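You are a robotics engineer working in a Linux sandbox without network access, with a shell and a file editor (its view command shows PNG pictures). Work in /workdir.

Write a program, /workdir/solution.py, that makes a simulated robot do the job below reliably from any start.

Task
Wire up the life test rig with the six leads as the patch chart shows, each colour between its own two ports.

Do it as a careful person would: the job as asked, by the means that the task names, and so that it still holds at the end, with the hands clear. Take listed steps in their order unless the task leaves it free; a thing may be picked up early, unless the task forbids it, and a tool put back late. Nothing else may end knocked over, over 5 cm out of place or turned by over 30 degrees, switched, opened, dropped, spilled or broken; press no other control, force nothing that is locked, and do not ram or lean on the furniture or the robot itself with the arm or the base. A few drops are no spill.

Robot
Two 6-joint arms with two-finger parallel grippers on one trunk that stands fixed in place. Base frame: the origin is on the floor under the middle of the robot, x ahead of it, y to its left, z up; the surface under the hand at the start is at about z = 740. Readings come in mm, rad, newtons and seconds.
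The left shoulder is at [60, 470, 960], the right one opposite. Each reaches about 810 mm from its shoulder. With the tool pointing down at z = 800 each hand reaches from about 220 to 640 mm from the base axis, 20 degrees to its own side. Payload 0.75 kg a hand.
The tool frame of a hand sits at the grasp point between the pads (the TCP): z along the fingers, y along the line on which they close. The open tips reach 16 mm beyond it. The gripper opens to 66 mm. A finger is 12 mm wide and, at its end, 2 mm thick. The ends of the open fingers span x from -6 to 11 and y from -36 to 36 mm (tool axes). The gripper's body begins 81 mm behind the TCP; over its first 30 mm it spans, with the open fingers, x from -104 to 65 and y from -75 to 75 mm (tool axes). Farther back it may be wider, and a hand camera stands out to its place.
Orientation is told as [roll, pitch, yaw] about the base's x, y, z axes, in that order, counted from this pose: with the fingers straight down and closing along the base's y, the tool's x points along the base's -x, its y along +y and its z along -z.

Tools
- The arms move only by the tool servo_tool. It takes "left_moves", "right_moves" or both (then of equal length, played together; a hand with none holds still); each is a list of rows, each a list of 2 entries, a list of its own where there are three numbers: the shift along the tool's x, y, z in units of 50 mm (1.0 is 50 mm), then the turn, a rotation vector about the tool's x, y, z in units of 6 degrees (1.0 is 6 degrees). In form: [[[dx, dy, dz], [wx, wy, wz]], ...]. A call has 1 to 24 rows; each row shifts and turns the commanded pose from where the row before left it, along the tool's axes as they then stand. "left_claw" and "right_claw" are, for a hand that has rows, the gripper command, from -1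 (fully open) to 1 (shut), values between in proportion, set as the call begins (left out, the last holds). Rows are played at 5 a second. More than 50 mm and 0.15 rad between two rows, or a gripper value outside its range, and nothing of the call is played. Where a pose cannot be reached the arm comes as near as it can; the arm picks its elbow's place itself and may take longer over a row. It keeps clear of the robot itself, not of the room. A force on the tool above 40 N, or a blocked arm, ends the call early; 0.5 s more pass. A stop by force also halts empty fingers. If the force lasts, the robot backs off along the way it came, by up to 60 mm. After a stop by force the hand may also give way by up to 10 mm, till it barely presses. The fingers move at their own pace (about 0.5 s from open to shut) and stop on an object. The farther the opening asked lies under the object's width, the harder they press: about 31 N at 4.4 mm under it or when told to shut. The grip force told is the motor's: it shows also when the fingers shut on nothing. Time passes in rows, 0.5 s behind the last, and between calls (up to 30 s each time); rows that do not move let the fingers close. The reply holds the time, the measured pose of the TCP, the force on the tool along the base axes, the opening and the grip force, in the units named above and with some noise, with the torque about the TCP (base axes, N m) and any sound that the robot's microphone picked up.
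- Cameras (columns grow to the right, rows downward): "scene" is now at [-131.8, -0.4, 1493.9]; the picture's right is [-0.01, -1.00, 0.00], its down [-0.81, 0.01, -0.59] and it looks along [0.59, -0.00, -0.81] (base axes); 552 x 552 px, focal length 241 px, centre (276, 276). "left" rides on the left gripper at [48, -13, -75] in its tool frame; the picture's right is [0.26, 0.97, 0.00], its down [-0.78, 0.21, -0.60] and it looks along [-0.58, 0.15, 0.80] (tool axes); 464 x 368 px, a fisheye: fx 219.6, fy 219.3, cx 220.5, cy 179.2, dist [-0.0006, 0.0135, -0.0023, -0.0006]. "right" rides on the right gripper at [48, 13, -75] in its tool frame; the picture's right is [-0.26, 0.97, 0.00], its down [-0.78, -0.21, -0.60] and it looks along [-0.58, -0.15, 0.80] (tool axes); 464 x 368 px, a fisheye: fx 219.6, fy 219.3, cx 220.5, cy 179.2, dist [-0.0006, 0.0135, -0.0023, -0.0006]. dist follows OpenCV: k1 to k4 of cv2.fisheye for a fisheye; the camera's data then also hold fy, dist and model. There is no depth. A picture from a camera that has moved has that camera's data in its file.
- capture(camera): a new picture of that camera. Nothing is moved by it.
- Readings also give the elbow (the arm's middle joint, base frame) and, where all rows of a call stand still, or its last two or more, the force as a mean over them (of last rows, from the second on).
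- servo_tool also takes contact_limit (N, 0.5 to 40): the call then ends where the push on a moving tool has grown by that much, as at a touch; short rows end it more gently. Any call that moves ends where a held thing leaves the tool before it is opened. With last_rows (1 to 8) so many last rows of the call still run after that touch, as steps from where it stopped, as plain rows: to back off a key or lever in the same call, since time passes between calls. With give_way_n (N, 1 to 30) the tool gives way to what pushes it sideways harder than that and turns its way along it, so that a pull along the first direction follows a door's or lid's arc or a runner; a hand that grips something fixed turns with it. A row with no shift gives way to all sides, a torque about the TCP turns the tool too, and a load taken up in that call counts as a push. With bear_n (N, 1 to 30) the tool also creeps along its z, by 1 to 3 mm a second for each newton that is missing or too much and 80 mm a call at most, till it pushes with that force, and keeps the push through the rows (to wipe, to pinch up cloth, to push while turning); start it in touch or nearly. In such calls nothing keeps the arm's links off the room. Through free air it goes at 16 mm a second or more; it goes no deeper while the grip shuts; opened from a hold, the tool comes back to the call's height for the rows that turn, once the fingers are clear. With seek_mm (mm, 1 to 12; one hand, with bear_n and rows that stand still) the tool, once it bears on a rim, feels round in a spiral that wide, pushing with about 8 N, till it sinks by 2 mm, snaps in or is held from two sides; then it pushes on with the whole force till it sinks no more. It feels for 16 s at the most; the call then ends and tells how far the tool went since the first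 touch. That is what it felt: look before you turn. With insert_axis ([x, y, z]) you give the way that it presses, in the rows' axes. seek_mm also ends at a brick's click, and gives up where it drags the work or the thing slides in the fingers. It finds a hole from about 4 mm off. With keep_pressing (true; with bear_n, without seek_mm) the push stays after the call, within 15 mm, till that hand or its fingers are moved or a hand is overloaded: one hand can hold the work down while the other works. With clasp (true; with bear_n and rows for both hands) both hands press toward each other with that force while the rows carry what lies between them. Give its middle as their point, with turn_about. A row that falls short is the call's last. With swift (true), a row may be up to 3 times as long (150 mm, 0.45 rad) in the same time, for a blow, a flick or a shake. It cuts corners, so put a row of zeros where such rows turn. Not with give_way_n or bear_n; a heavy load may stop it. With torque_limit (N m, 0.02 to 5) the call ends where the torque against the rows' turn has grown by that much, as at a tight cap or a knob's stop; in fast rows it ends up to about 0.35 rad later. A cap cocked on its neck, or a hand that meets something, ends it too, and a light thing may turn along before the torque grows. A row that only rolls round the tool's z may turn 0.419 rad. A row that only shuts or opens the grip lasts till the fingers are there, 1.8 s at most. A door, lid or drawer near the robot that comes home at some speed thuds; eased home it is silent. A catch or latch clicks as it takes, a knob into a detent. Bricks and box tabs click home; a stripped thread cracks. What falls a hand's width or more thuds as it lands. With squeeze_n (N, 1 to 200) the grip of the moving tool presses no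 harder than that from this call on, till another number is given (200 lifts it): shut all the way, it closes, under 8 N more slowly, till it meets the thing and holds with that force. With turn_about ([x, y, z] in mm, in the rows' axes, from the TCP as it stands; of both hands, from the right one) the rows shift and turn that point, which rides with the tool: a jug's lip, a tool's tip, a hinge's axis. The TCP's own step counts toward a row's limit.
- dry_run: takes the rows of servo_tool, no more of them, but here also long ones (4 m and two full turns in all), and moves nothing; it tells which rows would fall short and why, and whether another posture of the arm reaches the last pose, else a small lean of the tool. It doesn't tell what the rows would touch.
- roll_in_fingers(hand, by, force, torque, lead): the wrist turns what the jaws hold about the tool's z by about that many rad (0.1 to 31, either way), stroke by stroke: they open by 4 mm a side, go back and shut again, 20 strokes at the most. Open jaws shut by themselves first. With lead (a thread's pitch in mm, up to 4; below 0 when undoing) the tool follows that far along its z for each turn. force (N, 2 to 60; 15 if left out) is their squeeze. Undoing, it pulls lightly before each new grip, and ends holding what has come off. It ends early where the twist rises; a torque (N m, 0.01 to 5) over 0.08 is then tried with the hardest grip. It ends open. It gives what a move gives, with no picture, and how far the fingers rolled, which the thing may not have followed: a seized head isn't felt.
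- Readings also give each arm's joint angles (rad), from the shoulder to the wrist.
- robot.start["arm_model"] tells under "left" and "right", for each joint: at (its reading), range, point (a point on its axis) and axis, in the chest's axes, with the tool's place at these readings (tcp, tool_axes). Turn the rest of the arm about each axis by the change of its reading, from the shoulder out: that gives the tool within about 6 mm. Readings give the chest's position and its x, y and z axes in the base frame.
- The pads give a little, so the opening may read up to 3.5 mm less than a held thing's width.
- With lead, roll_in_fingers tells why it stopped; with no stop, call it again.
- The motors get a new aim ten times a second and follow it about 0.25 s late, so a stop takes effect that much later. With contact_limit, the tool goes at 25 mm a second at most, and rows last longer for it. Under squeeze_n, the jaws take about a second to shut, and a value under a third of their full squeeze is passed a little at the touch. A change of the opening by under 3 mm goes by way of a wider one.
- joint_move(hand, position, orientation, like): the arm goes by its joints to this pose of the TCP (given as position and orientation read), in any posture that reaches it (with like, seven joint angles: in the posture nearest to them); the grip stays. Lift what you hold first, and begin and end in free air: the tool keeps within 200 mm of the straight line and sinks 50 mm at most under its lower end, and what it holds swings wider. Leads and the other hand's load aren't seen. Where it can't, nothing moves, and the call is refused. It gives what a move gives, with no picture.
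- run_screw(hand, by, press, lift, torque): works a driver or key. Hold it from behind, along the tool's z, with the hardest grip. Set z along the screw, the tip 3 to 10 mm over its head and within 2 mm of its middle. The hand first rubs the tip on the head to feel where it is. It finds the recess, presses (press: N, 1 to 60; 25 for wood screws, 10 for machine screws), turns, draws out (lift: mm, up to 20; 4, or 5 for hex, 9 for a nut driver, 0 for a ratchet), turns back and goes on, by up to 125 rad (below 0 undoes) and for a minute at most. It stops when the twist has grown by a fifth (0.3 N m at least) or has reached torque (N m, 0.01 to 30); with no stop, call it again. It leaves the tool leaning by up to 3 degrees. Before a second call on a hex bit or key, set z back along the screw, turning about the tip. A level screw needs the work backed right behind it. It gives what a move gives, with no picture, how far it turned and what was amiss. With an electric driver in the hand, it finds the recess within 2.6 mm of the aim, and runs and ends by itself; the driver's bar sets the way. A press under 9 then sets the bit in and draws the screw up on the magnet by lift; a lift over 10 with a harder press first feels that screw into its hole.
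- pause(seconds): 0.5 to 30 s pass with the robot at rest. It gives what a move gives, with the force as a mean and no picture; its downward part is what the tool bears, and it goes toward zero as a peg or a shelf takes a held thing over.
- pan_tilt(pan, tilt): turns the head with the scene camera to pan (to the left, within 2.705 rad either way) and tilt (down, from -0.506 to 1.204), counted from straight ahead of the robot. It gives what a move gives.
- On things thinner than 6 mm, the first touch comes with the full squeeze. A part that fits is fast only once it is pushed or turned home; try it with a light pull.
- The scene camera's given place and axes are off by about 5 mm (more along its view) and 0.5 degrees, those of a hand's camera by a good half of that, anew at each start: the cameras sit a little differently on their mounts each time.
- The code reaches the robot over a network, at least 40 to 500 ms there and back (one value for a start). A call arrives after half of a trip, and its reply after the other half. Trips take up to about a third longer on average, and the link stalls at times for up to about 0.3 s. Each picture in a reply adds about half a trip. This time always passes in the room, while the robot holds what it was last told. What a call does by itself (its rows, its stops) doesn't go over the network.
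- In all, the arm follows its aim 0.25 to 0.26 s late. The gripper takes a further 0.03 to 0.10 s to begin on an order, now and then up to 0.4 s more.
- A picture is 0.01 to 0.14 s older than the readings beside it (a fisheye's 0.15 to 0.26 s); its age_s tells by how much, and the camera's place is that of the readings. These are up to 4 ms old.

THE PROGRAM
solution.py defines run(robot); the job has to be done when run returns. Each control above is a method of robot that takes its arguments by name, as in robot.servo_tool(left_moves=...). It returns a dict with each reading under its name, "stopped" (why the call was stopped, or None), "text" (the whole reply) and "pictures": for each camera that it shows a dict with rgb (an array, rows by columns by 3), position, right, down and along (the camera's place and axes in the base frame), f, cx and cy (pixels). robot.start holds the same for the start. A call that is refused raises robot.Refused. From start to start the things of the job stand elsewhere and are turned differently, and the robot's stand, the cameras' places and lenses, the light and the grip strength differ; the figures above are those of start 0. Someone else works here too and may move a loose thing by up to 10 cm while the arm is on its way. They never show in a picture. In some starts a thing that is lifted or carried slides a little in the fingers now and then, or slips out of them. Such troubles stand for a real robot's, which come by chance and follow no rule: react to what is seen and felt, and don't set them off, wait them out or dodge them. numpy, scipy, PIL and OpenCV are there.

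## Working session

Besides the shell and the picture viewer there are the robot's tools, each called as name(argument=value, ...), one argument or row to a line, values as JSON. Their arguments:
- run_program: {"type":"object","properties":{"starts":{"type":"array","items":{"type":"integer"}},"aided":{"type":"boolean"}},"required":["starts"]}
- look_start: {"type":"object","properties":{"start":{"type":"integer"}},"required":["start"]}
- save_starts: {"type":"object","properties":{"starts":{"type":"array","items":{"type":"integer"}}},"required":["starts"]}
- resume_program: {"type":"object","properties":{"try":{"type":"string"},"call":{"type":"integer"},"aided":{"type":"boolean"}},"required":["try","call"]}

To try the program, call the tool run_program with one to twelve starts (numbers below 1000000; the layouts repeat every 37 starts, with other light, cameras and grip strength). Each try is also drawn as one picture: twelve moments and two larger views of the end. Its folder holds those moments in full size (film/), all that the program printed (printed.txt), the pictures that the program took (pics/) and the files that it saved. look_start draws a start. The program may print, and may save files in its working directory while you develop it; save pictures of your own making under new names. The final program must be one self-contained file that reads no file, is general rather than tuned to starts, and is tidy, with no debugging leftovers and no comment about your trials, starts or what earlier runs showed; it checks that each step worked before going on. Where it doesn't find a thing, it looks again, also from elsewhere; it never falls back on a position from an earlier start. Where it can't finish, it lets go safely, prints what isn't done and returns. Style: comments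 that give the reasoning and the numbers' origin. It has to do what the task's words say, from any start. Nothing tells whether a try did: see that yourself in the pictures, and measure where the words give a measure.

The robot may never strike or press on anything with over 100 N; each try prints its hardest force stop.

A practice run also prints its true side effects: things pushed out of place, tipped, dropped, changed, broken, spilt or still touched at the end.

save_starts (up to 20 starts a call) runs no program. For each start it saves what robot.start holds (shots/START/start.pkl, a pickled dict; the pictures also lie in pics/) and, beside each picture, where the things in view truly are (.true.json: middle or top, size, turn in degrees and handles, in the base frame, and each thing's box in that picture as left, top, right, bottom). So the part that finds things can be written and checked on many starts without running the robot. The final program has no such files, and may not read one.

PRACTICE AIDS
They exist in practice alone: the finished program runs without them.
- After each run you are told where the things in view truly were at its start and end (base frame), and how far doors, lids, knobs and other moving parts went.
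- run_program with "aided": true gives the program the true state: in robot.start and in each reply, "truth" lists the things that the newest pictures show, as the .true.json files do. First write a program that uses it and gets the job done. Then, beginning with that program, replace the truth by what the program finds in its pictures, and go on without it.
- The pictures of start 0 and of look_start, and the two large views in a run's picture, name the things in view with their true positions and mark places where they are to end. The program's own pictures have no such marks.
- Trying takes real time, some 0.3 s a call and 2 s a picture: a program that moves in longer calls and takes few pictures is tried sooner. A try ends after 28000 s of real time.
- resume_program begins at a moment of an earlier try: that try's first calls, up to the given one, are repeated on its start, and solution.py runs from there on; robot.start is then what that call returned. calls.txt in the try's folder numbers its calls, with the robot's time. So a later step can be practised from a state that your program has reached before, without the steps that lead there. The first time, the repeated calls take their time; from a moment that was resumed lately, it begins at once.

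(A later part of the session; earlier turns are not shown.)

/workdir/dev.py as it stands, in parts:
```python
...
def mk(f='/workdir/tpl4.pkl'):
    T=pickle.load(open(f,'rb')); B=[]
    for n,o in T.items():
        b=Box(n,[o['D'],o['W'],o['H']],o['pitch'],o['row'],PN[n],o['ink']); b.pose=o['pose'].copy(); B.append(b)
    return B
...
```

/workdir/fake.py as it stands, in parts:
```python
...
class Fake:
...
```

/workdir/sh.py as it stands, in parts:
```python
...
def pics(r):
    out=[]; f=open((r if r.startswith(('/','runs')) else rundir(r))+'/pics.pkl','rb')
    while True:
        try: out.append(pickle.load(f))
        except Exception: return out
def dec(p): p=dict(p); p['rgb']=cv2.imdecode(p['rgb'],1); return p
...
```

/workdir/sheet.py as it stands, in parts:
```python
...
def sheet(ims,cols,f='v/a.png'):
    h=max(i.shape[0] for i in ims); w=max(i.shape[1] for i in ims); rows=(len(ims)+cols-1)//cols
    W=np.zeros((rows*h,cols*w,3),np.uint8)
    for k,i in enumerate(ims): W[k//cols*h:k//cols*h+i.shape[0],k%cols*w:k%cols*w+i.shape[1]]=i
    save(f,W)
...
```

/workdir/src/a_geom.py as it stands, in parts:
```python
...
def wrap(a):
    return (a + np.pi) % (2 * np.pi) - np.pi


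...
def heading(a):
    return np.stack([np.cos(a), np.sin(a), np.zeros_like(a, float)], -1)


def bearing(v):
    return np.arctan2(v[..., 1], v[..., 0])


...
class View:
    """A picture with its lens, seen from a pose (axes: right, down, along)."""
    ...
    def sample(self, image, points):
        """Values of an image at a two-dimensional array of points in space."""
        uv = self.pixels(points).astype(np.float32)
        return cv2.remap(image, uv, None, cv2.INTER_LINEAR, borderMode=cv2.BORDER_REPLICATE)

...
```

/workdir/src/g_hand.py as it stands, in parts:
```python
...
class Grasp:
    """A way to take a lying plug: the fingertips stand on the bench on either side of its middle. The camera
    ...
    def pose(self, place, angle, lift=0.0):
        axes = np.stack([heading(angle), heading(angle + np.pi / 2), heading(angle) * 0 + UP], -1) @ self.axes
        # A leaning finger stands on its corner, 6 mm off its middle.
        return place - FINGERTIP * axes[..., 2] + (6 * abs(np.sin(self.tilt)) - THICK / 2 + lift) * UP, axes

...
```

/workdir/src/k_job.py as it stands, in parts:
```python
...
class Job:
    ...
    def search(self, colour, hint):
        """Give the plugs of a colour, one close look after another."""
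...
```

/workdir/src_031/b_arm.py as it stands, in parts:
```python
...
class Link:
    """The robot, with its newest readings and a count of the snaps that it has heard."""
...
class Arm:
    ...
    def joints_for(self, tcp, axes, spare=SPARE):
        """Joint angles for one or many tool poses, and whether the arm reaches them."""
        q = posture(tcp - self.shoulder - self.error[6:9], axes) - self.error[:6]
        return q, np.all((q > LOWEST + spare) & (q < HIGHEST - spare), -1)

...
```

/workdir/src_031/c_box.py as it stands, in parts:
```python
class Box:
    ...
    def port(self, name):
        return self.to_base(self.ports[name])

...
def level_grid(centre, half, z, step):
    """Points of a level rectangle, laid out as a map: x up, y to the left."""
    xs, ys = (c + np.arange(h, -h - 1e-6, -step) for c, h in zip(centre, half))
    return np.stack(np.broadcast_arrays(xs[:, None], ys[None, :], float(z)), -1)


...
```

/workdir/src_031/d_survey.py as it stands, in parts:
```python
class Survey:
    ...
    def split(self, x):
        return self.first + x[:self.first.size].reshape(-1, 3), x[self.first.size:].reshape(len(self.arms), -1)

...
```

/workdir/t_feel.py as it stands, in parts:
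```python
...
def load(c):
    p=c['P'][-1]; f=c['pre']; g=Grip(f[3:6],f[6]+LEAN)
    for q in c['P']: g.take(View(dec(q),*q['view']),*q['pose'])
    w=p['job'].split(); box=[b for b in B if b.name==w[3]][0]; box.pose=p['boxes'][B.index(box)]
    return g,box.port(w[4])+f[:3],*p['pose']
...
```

```bash
cd /workdir && cat dev.py | head -120; cat > t_feas.py <<'E'
from dev import *
import fake,pickle
st=pickle.load(open(sorted(__import__('glob').glob('runs/032_start52/state*.pkl'))[0],'rb')) if 0 else None
link=Link(fake.Fake(1)); arm=Arm(link,'left')
for name,g,sp in (('plugging, spare/2',Grasp(arm),SPARE/2),('plugging, spare 0',Grasp(arm),0*SPARE)):
  print(name)
  for r in range(220,760,30):
    row=''
    for rel in np.arange(-180,180,7.5):
        b=-0.5; p=arm.shoulder*[1,1,0]+r*heading(np.array(b))+(TABLE+6.5)*UP
        ok=[arm.joints_for(*g.pose(p,np.array(b+rad(rel)),l),sp) for l in (0,HOVER)]
        if all(o[1] for o in ok) and norm(ok[0][0]-ok[1][0])<1: row+='#'
        else:
            q=ok[0][0] if not ok[0][1] else ok[1][0]
            row+='.' if np.isnan(q).any() else str(int(np.argmax((q<LOWEST+sp)|(q>HIGHEST-sp))))
    print(r,row)
E
python t_feas.py
```

```text
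import sys,time,pickle,glob,os,traceback
INK_SCALE=4
for f in sorted(glob.glob('/workdir/src/*.py')):
    exec(compile(open(f).read(),f,'exec'))
np.set_printoptions(precision=2,suppress=True,linewidth=250)
PN={'sample':['EARTH','FEED','A','B','C'],'battery':['EARTH','POS','NEG'],'counter':['COM','1','2','3']}
def mk(f='/workdir/tpl4.pkl'):
    T=pickle.load(open(f,'rb')); B=[]
    for n,o in T.items():
        b=Box(n,[o['D'],o['W'],o['H']],o['pitch'],o['row'],PN[n],o['ink']); b.pose=o['pose'].copy(); B.append(b)
    return B
def fmt(a):
    if isinstance(a,np.ndarray): return '('+' '.join(('%.0f' if abs(x)>=50 else '%.1f' if abs(x)>=3 else '%.2f')%x for x in a.ravel())+')'
    if isinstance(a,(list,tuple)): return '['+' '.join(map(fmt,a))+']'
    if isinstance(a,(float,np.floating)): return '%.2f'%a
    return str(a)
class Cap(BaseException): pass
L=None
def note(*a):
    if L is None: return
    if a[0]=='plan': L.now=a[1]
    if a[0]=='==': L.keep()
    L.say(*a)
def tag(t,grip=None):
    if L is not None: L.tag,L.grip=t,grip
class DevLink(Link):
    def __init__(s,robot,cap=1e9):
        super().__init__(robot); s.n=0; s.k=0; s.tag=''; s.grip=None; s.now=''; s.f=open('log.txt','w'); s.pf=open('pics.pkl','wb'); s.cell=None; s.cap=cap
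    def say(s,*a): print(*map(fmt,a),file=s.f,flush=True)
    def keep(s):
        c=s.cell
        st=dict(arms=[(a.error,a.lead,a.aim,a.shoulder) for a in c.arms],boxes=[b.pose for b in c.bench.boxes],chart=c.bench.chart,
                sockets=[(x.colour,x.filled) for x in c.bench.sockets],shift=c.head_shift,front=c.front,parked=[a in c.parked for a in c.arms])
        pickle.dump(st,open(f'state{s.n}.pkl','wb'))
    def call(s,name,**k):
        if s.readings['clock']>s.cap: raise Cap()
        r=super().call(name,**k); s.n+=1
        if 'left_position' in r:
            ex=[l[:150] for l in r['text'].split('\n') if l.startswith('heard') or 'out of reach' in l]
            if 'squeeze_n' in k: ex+=[r['left_grasp_force'],r['right_grasp_force']]
            for h in('left','right'):
                if h+'_moves' in k or k.get('hand')==h:
                    s.say(f"    #{s.n} [{r['clock']}] {h[0]} n={len(k.get(h+'_moves',[]))}",np.array(r[h+'_position']),'F',np.array(r[h+'_ft_force']).round(),'op',r[h+'_opening'],('STOP '+r['stopped'][:110]) if r['stopped'] else '',ex or '')
        if name=='capture':
            p=dict(r['pictures'][k['camera']]); p['tag']=s.tag; p['cam']=k['camera']; p['truth']=r.get('truth'); p['state']={a:b for a,b in s.readings.items() if a not in('pictures','truth','text','arm_model')}
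            c=s.cell; p['extra']=None
            if c:
                p['boxes']=[b.pose.copy() for b in c.bench.boxes]; p['chart']=c.bench.chart; p['filled']=[x.filled for x in c.bench.sockets]; p['job']=s.now
                if k['camera']=='scene': v=View(p).moved(c.head_shift)
                else:
                    a=c.arms[k['camera']=='right']; v=a.view(p); p['pose']=a.pose()
                    if s.grip: p['extra']=((s.now or 'red').split()[0],*a.pose(),s.grip.tip.copy(),s.grip.lean)
                p['view']=(v.position,v.axes)
            p['rgb']=cv2.imencode('.png',p['rgb'])[1]; pickle.dump(p,s.pf); s.pf.flush()
            s.say(f'    #{s.n} pic',s.k,k['camera'],s.tag); s.k+=1; s.tag=''; s.grip=None
        return r
def restore(cell,state):
    st=pickle.load(open(state,'rb'))
    for a,x,p in zip(cell.arms,st['arms'],st['parked']):
        a.error,a.lead,a.aim,a.shoulder=x
        if p: cell.parked.add(a)
    for b,x in zip(cell.bench.boxes,st['boxes']): b.pose=x
    for b,x in zip(cell.bench.sockets,st['sockets']):
        b.colour,b.filled=x[:2]
    cell.bench.chart,cell.head_shift,cell.front=st['chart'],st['shift'],st['front']; cell.bench.rebuild()
def go(robot,cap=1e9,state=None,todo=None):
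    global L
    L=link=DevLink(robot,cap); t=time.process_time()
    if 'arm_model' not in link.readings: link.readings=dict(link.readings,arm_model=pickle.load(open('/workdir/shots/0/start.pkl','rb'))['arm_model'])
    cell=link.cell=Cell(link,mk())
    try:
        if state: restore(cell,state)
        else: cell.prepare()
        (todo or Job.work)(Job(cell))
    except Cap: link.say('CAP')
    except BaseException: link.say('CRASH',traceback.format_exc())
    n=sum(x.filled for x in cell.bench.sockets)
    link.say('END',n,'t',link.readings['clock'],'cpu',time.process_time()-t)
    print('filled',n)
plugging, spare/2
220 #####################2222222####################
250 #######################333######################
280 #######################333######################
310 #######################333######################
340 #######################333######################
370 #######################333######################
400 ######################44344#####################
430 ######################44344#####################
460 11111#################44344#################1111
490 .....111##############44344##############111....
520 ........11###########4443444###########11.......
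550 ..........11##########44444##########11.........
580 ............11########44444########11...........
610 ..............1#######44444#######1.............
640 ...............11######444######11..............
670 .................11#####5#####11................
700 ...................1111#5#1111..................
730 .......................111......................
plugging, spare 0
220 #######################333######################
250 #######################333######################
280 #######################333######################
310 #######################333######################
340 ########################3#######################
370 ########################3#######################
400 #######################434######################
430 ######################44344#####################
460 1111##################44344##################111
490 .....11###############44344###############11....
520 ........11############44344############11.......
550 ..........11##########44444##########11.........
580 ............1#########44444#########1...........
610 ..............1########444########1.............
640 ...............11#######4#######11..............
670 .................11#####5#####11................
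700 ...................111##5##111..................
730 .......................111......................
```

```bash
cd /workdir && python sh.py 1.0 3 32_52 26 29 30 32 33 34 35 38 57
```

```text
(no output)
```

View /workdir/v/a.png

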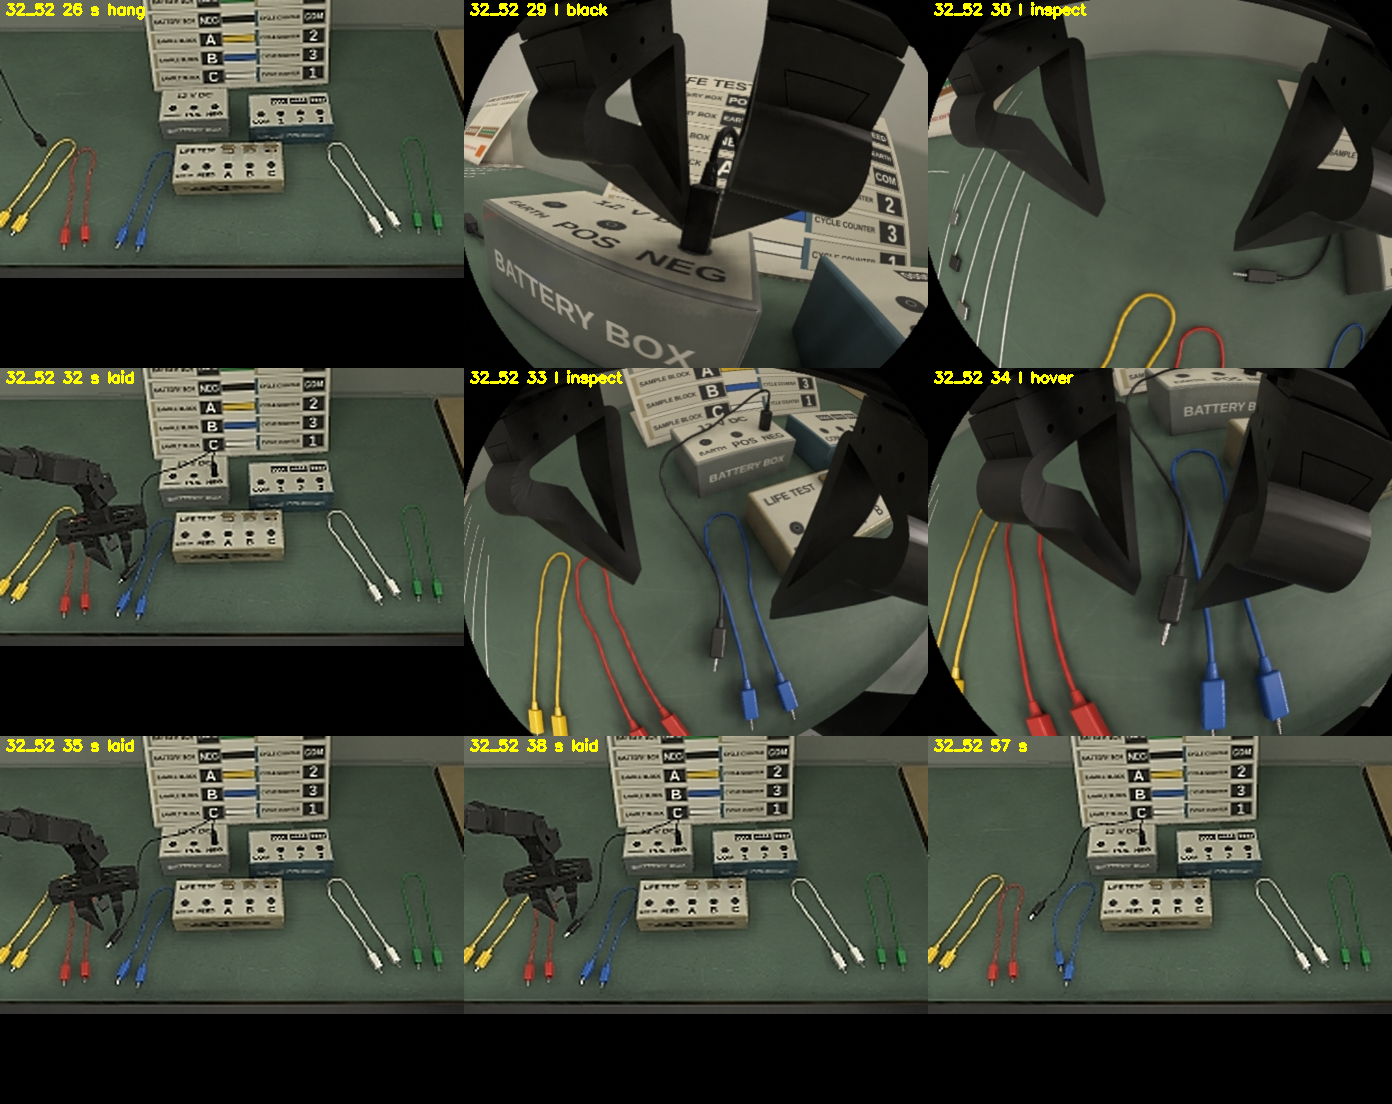

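```bash
cd /workdir && cat st_lay.py; cat > st_teth.py <<'E'
# tethered layings: aim vs result, relative to the bearing from the seated plug
import re,glob,sys,pickle
from dev import *
N=r'(-?[\d.]+)'
rows=[]
for d in sorted(glob.glob('runs/03[012]_*')):
    L_=open(d+'/log.txt').read().split('\n'); n=0; st=None; pend=None
    for i,l in enumerate(L_):
        m=re.match(r'    #(\d+)',l)
        if m: n=int(m[1])
        if l.startswith('=='):
            col=l.split()[1]
            try: st=pickle.load(open(f'{d}/state{n}.pkl','rb'))
            except Exception: pass
        m=re.match(rf'plan (\w+) .* (left|right) \({N} {N}\) {N} {N} \[\({N} {N}\) {N} (\w+)\]',l)
        if m and st:
            B=mk()
            for b,p in zip(B,st['boxes']): b.pose=p
            socks=[(b,nm) for b in B for nm in b.ports]
            an=[b.port(nm) for (b,nm),s in zip(socks,st['sockets']) if s[0]==m[1] and s[1]]
            pend=(m[1],an[0],np.array([float(m[7]),float(m[8])]),float(m[9]),np.array([float(m[3]),float(m[4])]),float(m[5]),m[2],n) if an else None
        elif l.startswith('TROUBLE'): pend=None
        elif l.startswith('inspect') and pend:
            m=re.search(rf'\[\[\({N} {N}\) {N} {N}\]',l)
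            if m:
                c,an,p,a,p0,a0,arm,n0=pend; b=bearing(p-an[:2]); f=np.array([float(m[1]),float(m[2])]); fa=float(m[3])
                nxt=[x for x in L_[i:i+12] if x.startswith('plan')]
                rows.append((d[5:],n0,c,norm(p-an[:2]),wrap(a-b),wrap(fa-b),wrap(fa-a),norm(f-p),wrap(bearing(p0-an[:2])-b),wrap(a0-bearing(p0-an[:2])),nxt and nxt[0].endswith('None')))
            pend=None
for r in sorted(rows,key=lambda r:r[4]): print('%-12s #%4d %-6s r %3.0f aim %5.2f got %5.2f d %5.2f shift %3.0f | from %5.2f was %5.2f'%r[:10],r[10])
E
python st_teth.py
```

```text
from pk import *
num=lambda l:[float(x) for x in re.findall(r'-?\d+\.?\d*',l)]
R={True:[],False:[]}
for run in sys.argv[1:]:
  for d in sorted(glob.glob(f'runs/{int(run):03d}_*')):
    laid=None; ins={}
    for l in open(d+'/log.txt'):
        if l.startswith('plan'):
            w=l.split(); col=w[1]; laid=None if w[-1]=='None' else num(l[l.index('['):]); free=not ins.get(col)
        if l.startswith('PECK') and 'True' in l: ins[col]=1
        if l.startswith('TROUBLE'): laid=None
        if l.startswith('inspect') and laid:
            v=np.array(num(l)[3:]).reshape(-1,4)
            if len(v):
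                p=v[norm(v[:,:2]-laid[:2],axis=1).argmin()]; e=(p[:2]-laid[:2])@rot_z(laid[2])[:2,:2]
                R[free].append([*e,wrap(p[2]-laid[2])])
            else: R[free].append([99,99,3])
            laid=None
for k,v in R.items():
    v=np.array(v); print('free' if k else 'tied',len(v),'median',np.median(v,0),'|.| 50/75/90',np.percentile(np.abs(v),[50,75,90],axis=0).T); print(np.sort(np.abs(v[:,2])).round(2))
032_start54  # 227 white  r 288 aim -0.90 got -0.43 d  0.47 shift   4 | from  0.48 was -0.24 True
032_start81  # 161 black  r 277 aim -0.87 got -0.57 d  0.30 shift  10 | from  0.19 was  0.37 True
032_start52  # 984 black  r 284 aim -0.84 got -0.61 d  0.23 shift   5 | from  0.51 was  0.51 True
031_start44  # 104 black  r 274 aim -0.84 got -0.55 d  0.29 shift   6 | from  0.12 was  0.34 True
032_start49  # 221 white  r 285 aim -0.81 got -0.39 d  0.42 shift   6 | from  0.29 was -0.13 True
032_start81  # 254 white  r 288 aim -0.79 got -0.79 d -0.00 shift   1 | from  0.28 was -0.39 True
032_start77  # 168 black  r 289 aim -0.74 got  0.02 d  0.76 shift   6 | from  0.07 was  0.14 False
032_start54  # 132 black  r 289 aim -0.73 got -0.27 d  0.46 shift   6 | from  0.18 was -0.32 True
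032_start77  # 343 white  r 282 aim -0.67 got -0.68 d -0.00 shift   3 | from  0.25 was -0.58 True
032_start56  # 226 white  r 285 aim -0.61 got -0.28 d  0.33 shift  18 | from  0.45 was -0.39 True
031_start39  # 214 white  r 285 aim -0.61 got -0.39 d  0.22 shift   8 | from  0.35 was -0.28 True
032_start53  # 236 white  r 290 aim -0.60 got -0.47 d  0.13 shift   6 | from  0.05 was -0.20 True
032_start77  # 145 black  r 282 aim -0.58 got  0.11 d  0.69 shift  10 | from  0.12 was  0.18 False
032_start50  # 215 white  r 285 aim -0.48 got -0.42 d  0.06 shift   4 | from  0.13 was -0.28 True
031_start41  # 335 white  r 285 aim -0.14 got -0.33 d -0.19 shift  11 | from  0.35 was -0.31 True
031_start44  # 783 blue   r 250 aim -0.14 got  0.12 d  0.26 shift  12 | from -0.21 was  0.14 True
032_start81  # 433 yellow r 285 aim -0.14 got -0.42 d -0.28 shift   2 | from  0.54 was -0.23 True
032_start49  # 343 yellow r 280 aim -0.11 got  0.01 d  0.12 shift   1 | from -0.10 was  0.32 True
032_start56  # 374 yellow r 288 aim -0.10 got -0.12 d -0.02 shift   3 | from -0.06 was -0.18 True
032_start85  # 478 yellow r 289 aim -0.09 got -0.17 d -0.08 shift   5 | from -0.33 was -0.32 True
032_start81  # 614 blue   r 241 aim -0.08 got  0.59 d  0.67 shift  17 | from  0.18 was  0.30 True
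032_start53  # 540 blue   r 277 aim -0.08 got -0.05 d  0.03 shift   1 | from  0.02 was  0.38 True
031_start39  # 651 red    r 289 aim -0.08 got  0.25 d  0.33 shift   5 | from -0.11 was  0.29 True
032_start81  # 716 red    r 289 aim -0.05 got  0.07 d  0.12 shift   0 | from  0.00 was  0.19 True
032_start54  # 370 yellow r 281 aim -0.04 got -0.33 d -0.29 shift  16 | from  0.07 was -0.23 True
032_start57  # 659 red    r 287 aim -0.03 got  0.03 d  0.06 shift   2 | from  0.39 was  0.17 True
031_start41  # 627 blue   r 262 aim -0.03 got -0.08 d -0.05 shift  12 | from -0.06 was -0.29 True
032_start57  # 807 green  r 267 aim -0.02 got  0.17 d  0.19 shift   5 | from  0.10 was  0.18 True
031_start39  # 801 green  r 264 aim -0.01 got  0.03 d  0.04 shift   2 | from  0.10 was -0.04 True
032_start51  # 583 red    r 289 aim -0.01 got -0.41 d -0.40 shift   2 | from  0.37 was -0.08 True
032_start54  # 535 blue   r 260 aim -0.01 got -0.03 d -0.02 shift  19 | from -0.03 was -0.01 True
032_start55  # 579 blue   r 271 aim -0.00 got  0.04 d  0.04 shift   0 | from -0.05 was  0.08 True
032_start85  # 783 red    r 290 aim  0.00 got  0.24 d  0.24 shift  10 | from -0.17 was  0.27 True
032_start85  # 627 blue   r 257 aim  0.00 got  0.12 d  0.12 shift   5 | from -0.04 was -0.31 True
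032_start50  # 583 blue   r 264 aim  0.01 got  0.67 d  0.66 shift  86 | from -1.15 was  1.65 True
032_start49  # 606 red    r 286 aim  0.01 got -0.16 d -0.17 shift   9 | from  0.33 was -0.40 True
032_start55  # 805 green  r 256 aim  0.01 got  0.12 d  0.11 shift  11 | from -0.04 was  0.31 True
032_start53  # 389 yellow r 288 aim  0.02 got  0.02 d  0.00 shift   1 | from -0.09 was  0.13 True
032_start51  # 743 green  r 266 aim  0.02 got  0.17 d  0.15 shift   6 | from  0.03 was  0.46 True
032_start49  # 730 green  r 267 aim  0.03 got -0.03 d -0.06 shift   7 | from  0.19 was -0.34 True
031_start41  # 721 red    r 288 aim  0.03 got  0.05 d  0.02 shift   3 | from -0.15 was  0.21 True
032_start55  # 437 yellow r 289 aim  0.03 got  0.07 d  0.04 shift   5 | from -0.11 was  0.43 True
032_start85  # 955 green  r 256 aim  0.03 got  0.03 d  0.00 shift  16 | from  0.05 was  0.21 True
032_start50  # 683 red    r 285 aim  0.04 got  0.10 d  0.06 shift   7 | from -0.09 was  0.20 True
032_start85  # 234 white  r 280 aim  0.05 got -0.38 d -0.43 shift   6 | from  0.32 was -0.31 False
032_start53  # 631 red    r 284 aim  0.06 got -0.02 d -0.08 shift   2 | from -0.28 was -0.30 True
032_start54  # 634 red    r 284 aim  0.06 got  0.13 d  0.07 shift   5 | from -0.04 was  0.19 True
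032_start50  # 345 yellow r 285 aim  0.07 got -0.33 d -0.40 shift  12 | from  0.05 was -0.38 True
032_start85  # 253 white  r 280 aim  0.22 got -0.38 d -0.60 shift   2 | from -0.12 was -0.36 False
032_start85  # 272 white  r 288 aim  0.54 got  0.04 d -0.50 shift   2 | from -0.20 was -0.37 False
031_start45  # 239 white  r 288 aim  0.55 got  0.21 d -0.34 shift  31 | from  0.04 was -0.04 True
032_start51  # 233 white  r 285 aim  0.64 got  0.11 d -0.53 shift   2 | from -0.06 was -0.30 True
032_start49  # 129 black  r 286 aim  0.72 got  0.30 d -0.42 shift   5 | from -0.21 was -0.24 True
032_start53  # 139 black  r 290 aim  0.75 got  0.63 d -0.12 shift   4 | from -0.38 was  0.25 True
032_start77  # 187 black  r 288 aim  0.75 got  0.64 d -0.11 shift   3 | from -0.60 was  0.02 True
032_start56  # 130 black  r 276 aim  0.79 got  0.87 d  0.08 shift   3 | from -0.70 was  0.16 True
032_start55  # 110 black  r 287 aim  0.82 got  0.05 d -0.77 shift  13 | from -0.70 was -0.25 False
032_start85  # 291 white  r 282 aim  0.84 got  0.52 d -0.32 shift   9 | from -0.22 was  0.05 []
031_start45  # 122 black  r 289 aim  0.85 got  0.45 d -0.39 shift   6 | from -0.14 was -0.01 True
031_start39  # 122 black  r 284 aim  0.85 got  0.77 d -0.08 shift   5 | from -0.86 was  0.23 True
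032_start52  # 130 black  r 285 aim  0.90 got  0.10 d -0.79 shift   9 | from -0.85 was -0.14 False
032_start52  # 853 black  r 285 aim  0.90 got  0.31 d -0.58 shift  37 | from -0.28 was  0.54 False
032_start55  # 149 black  r 282 aim  0.92 got  0.16 d -0.76 shift   6 | from -0.12 was  0.27 False
032_start52  # 150 black  r 283 aim  1.00 got  0.26 d -0.73 shift   3 | from  0.09 was  0.11 False
032_start52  # 908 black  r 283 aim  1.00 got  0.37 d -0.62 shift  34 | from -0.34 was  0.36 False
032_start55  # 130 black  r 280 aim  1.02 got  0.25 d -0.77 shift   5 | from  0.18 was  0.07 False
031_start41  # 134 black  r 286 aim  1.03 got  0.78 d -0.25 shift   8 | from -0.81 was  0.36 True
032_start52  # 188 black  r 264 aim  1.03 got  0.19 d -0.84 shift   9 | from -0.32 was  0.31 False
032_start85  # 137 black  r 285 aim  1.07 got  0.86 d -0.21 shift   5 | from  0.06 was  0.35 True
032_start52  # 889 black  r 281 aim  1.09 got  0.38 d -0.71 shift   7 | from  0.21 was  0.38 False
032_start52  # 169 black  r 282 aim  1.10 got  0.31 d -0.78 shift   4 | from  0.09 was  0.27 False
032_start52  # 871 black  r 282 aim  1.10 got  0.33 d -0.76 shift  30 | from  0.14 was  0.37 False
032_start52  # 264 black  r 254 aim  1.10 got  0.47 d -0.63 shift  11 | from -0.10 was  0.43 False
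032_start55  # 168 black  r 281 aim  1.12 got  0.33 d -0.79 shift  14 | from  0.19 was  0.18 False
032_start52  # 207 black  r 257 aim  1.14 got  0.33 d -0.81 shift   3 | from  0.08 was  0.22 False
032_start52  # 945 black  r 257 aim  1.14 got  0.46 d -0.68 shift  22 | from -0.32 was  0.41 False
032_start55  # 187 black  r 254 aim  1.17 got  0.43 d -0.74 shift  16 | from -0.24 was  0.36 False
032_start55  # 206 black  r 286 aim  1.19 got  0.44 d -0.75 shift   7 | from -0.28 was  0.47 True
032_start52  # 283 black  r 285 aim  1.19 got  1.28 d  0.09 shift 590 | from  0.08 was  0.48 True
032_start52  # 926 black  r 285 aim  1.19 got  0.40 d -0.79 shift  12 | from  0.16 was  0.42 False
032_start52  # 245 black  r 257 aim  1.21 got  0.45 d -0.76 shift   5 | from  0.23 was  0.41 False
032_start52  # 226 black  r 254 aim  1.25 got  0.42 d -0.83 shift   6 | from  0.11 was  0.33 False
032_start52  # 964 black  r 254 aim  1.25 got  0.50 d -0.75 shift   6 | from  0.08 was  0.49 False
```

```bash
cd /workdir && ls runs | sed 's/_start/ /' | awk '$1>=26{a[$1]=a[$1]" "$2} END{for(k in a) print k,a[k]}' | sort; python - <<'E'
import sh,cv2,numpy as np
from sheet import sheet
P=sh.pics('32_77')
ims=[]
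for i,(x,y,w) in ((80,(120,130,230)),(81,(120,130,230)),(98,(60,160,210)),(101,(90,170,210))):
    im=sh.dec(P[i])['rgb'][::-1,::-1][y:y+w,x:x+w]; ims.append(cv2.resize(im,(690,690),interpolation=cv2.INTER_CUBIC))
sheet(ims,2)
E
```

```text
026  1 10 11 3 7
027  1 12 7 9
028  37 38 39 40 41 42 43 44 45 46 47 48
029  37
030  39 41 44 45
031  39 41 44 45
032  49 50 51 52 53 54 55 56 57 77 81 85
```

View /workdir/v/a.png

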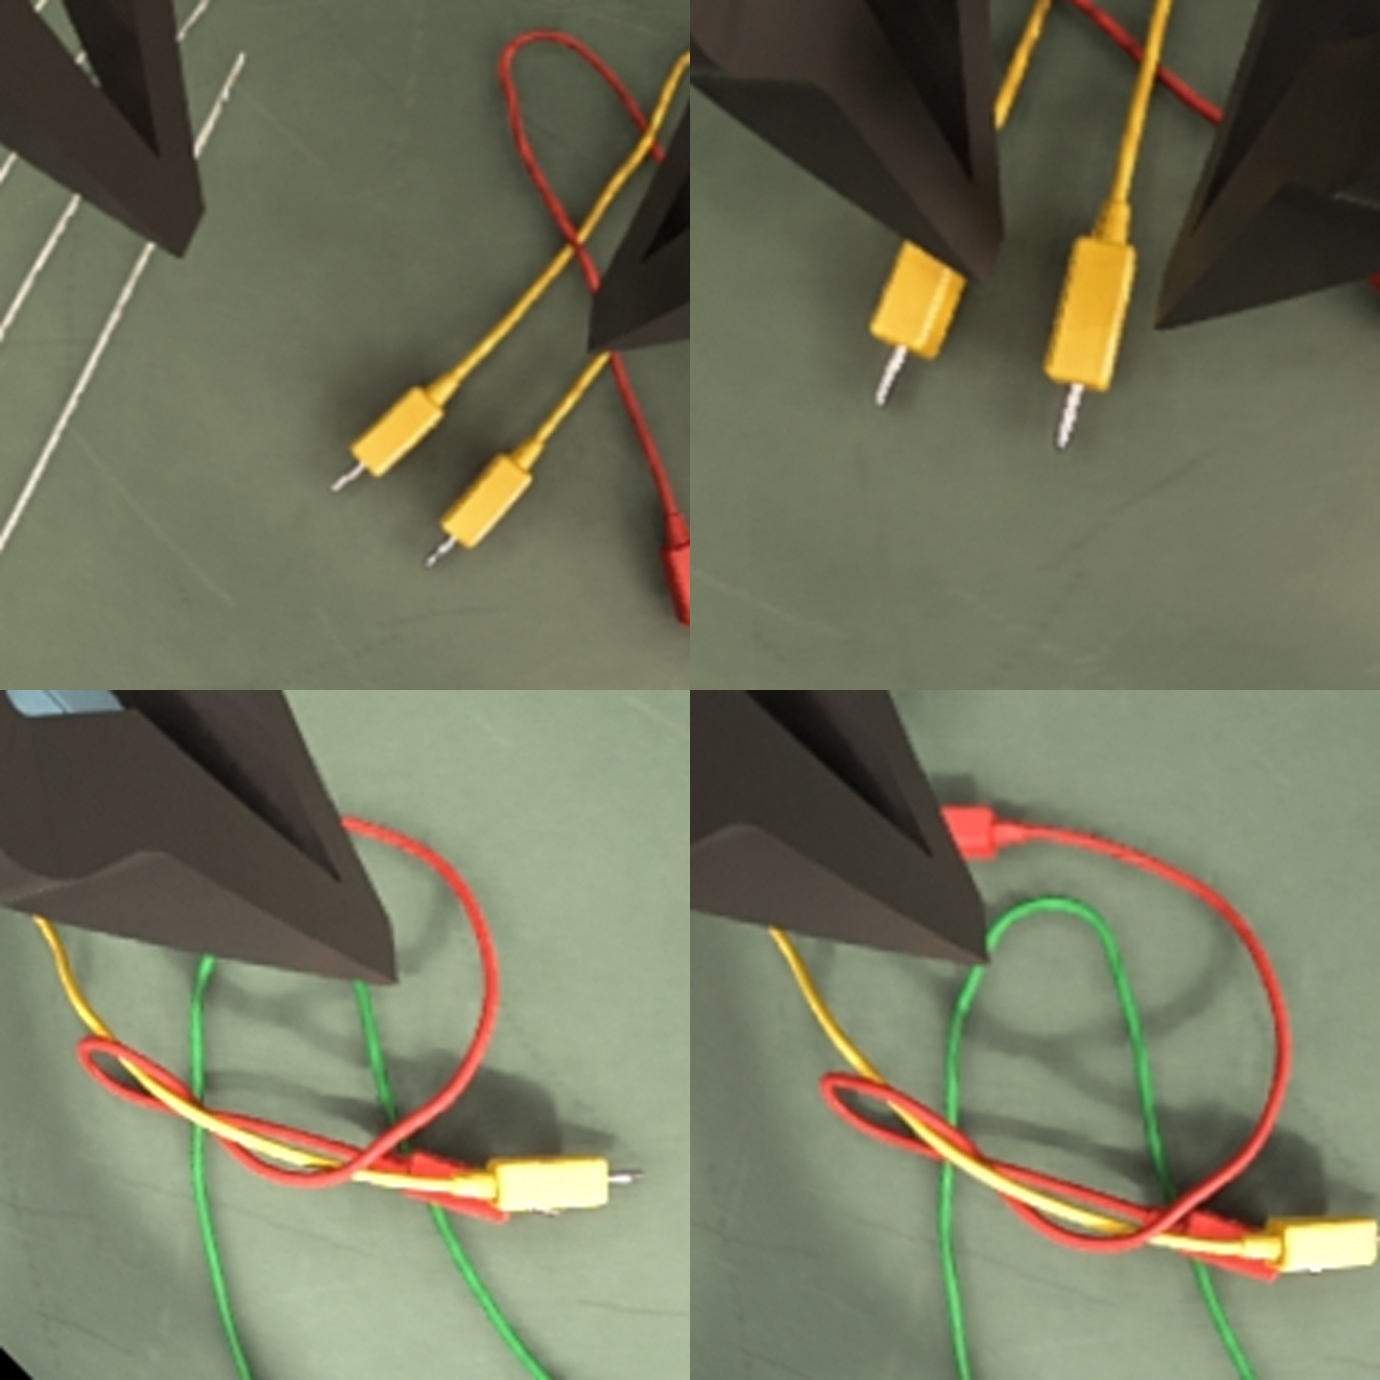

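```bash
cd /workdir && python - <<'E'
from dev import *
from sheet import sheet
ims=[]
for k in range(25):
    s=pickle.load(open(f'shots/{k}/start.pkl','rb')); v=View(s['pictures']['scene'])
    g=level_grid((470,0),(230,690),TABLE+3,2.0)
    im=v.sample(v.rgb,g).copy(); cv2.putText(im,str(k),(5,24),0,0.8,(255,255,0),2); ims.append(im)
sheet(ims[:14],2); os.rename('v/a.png','v/b.png'); sheet(ims[14:],2)
E
```

```text
(no output)
```

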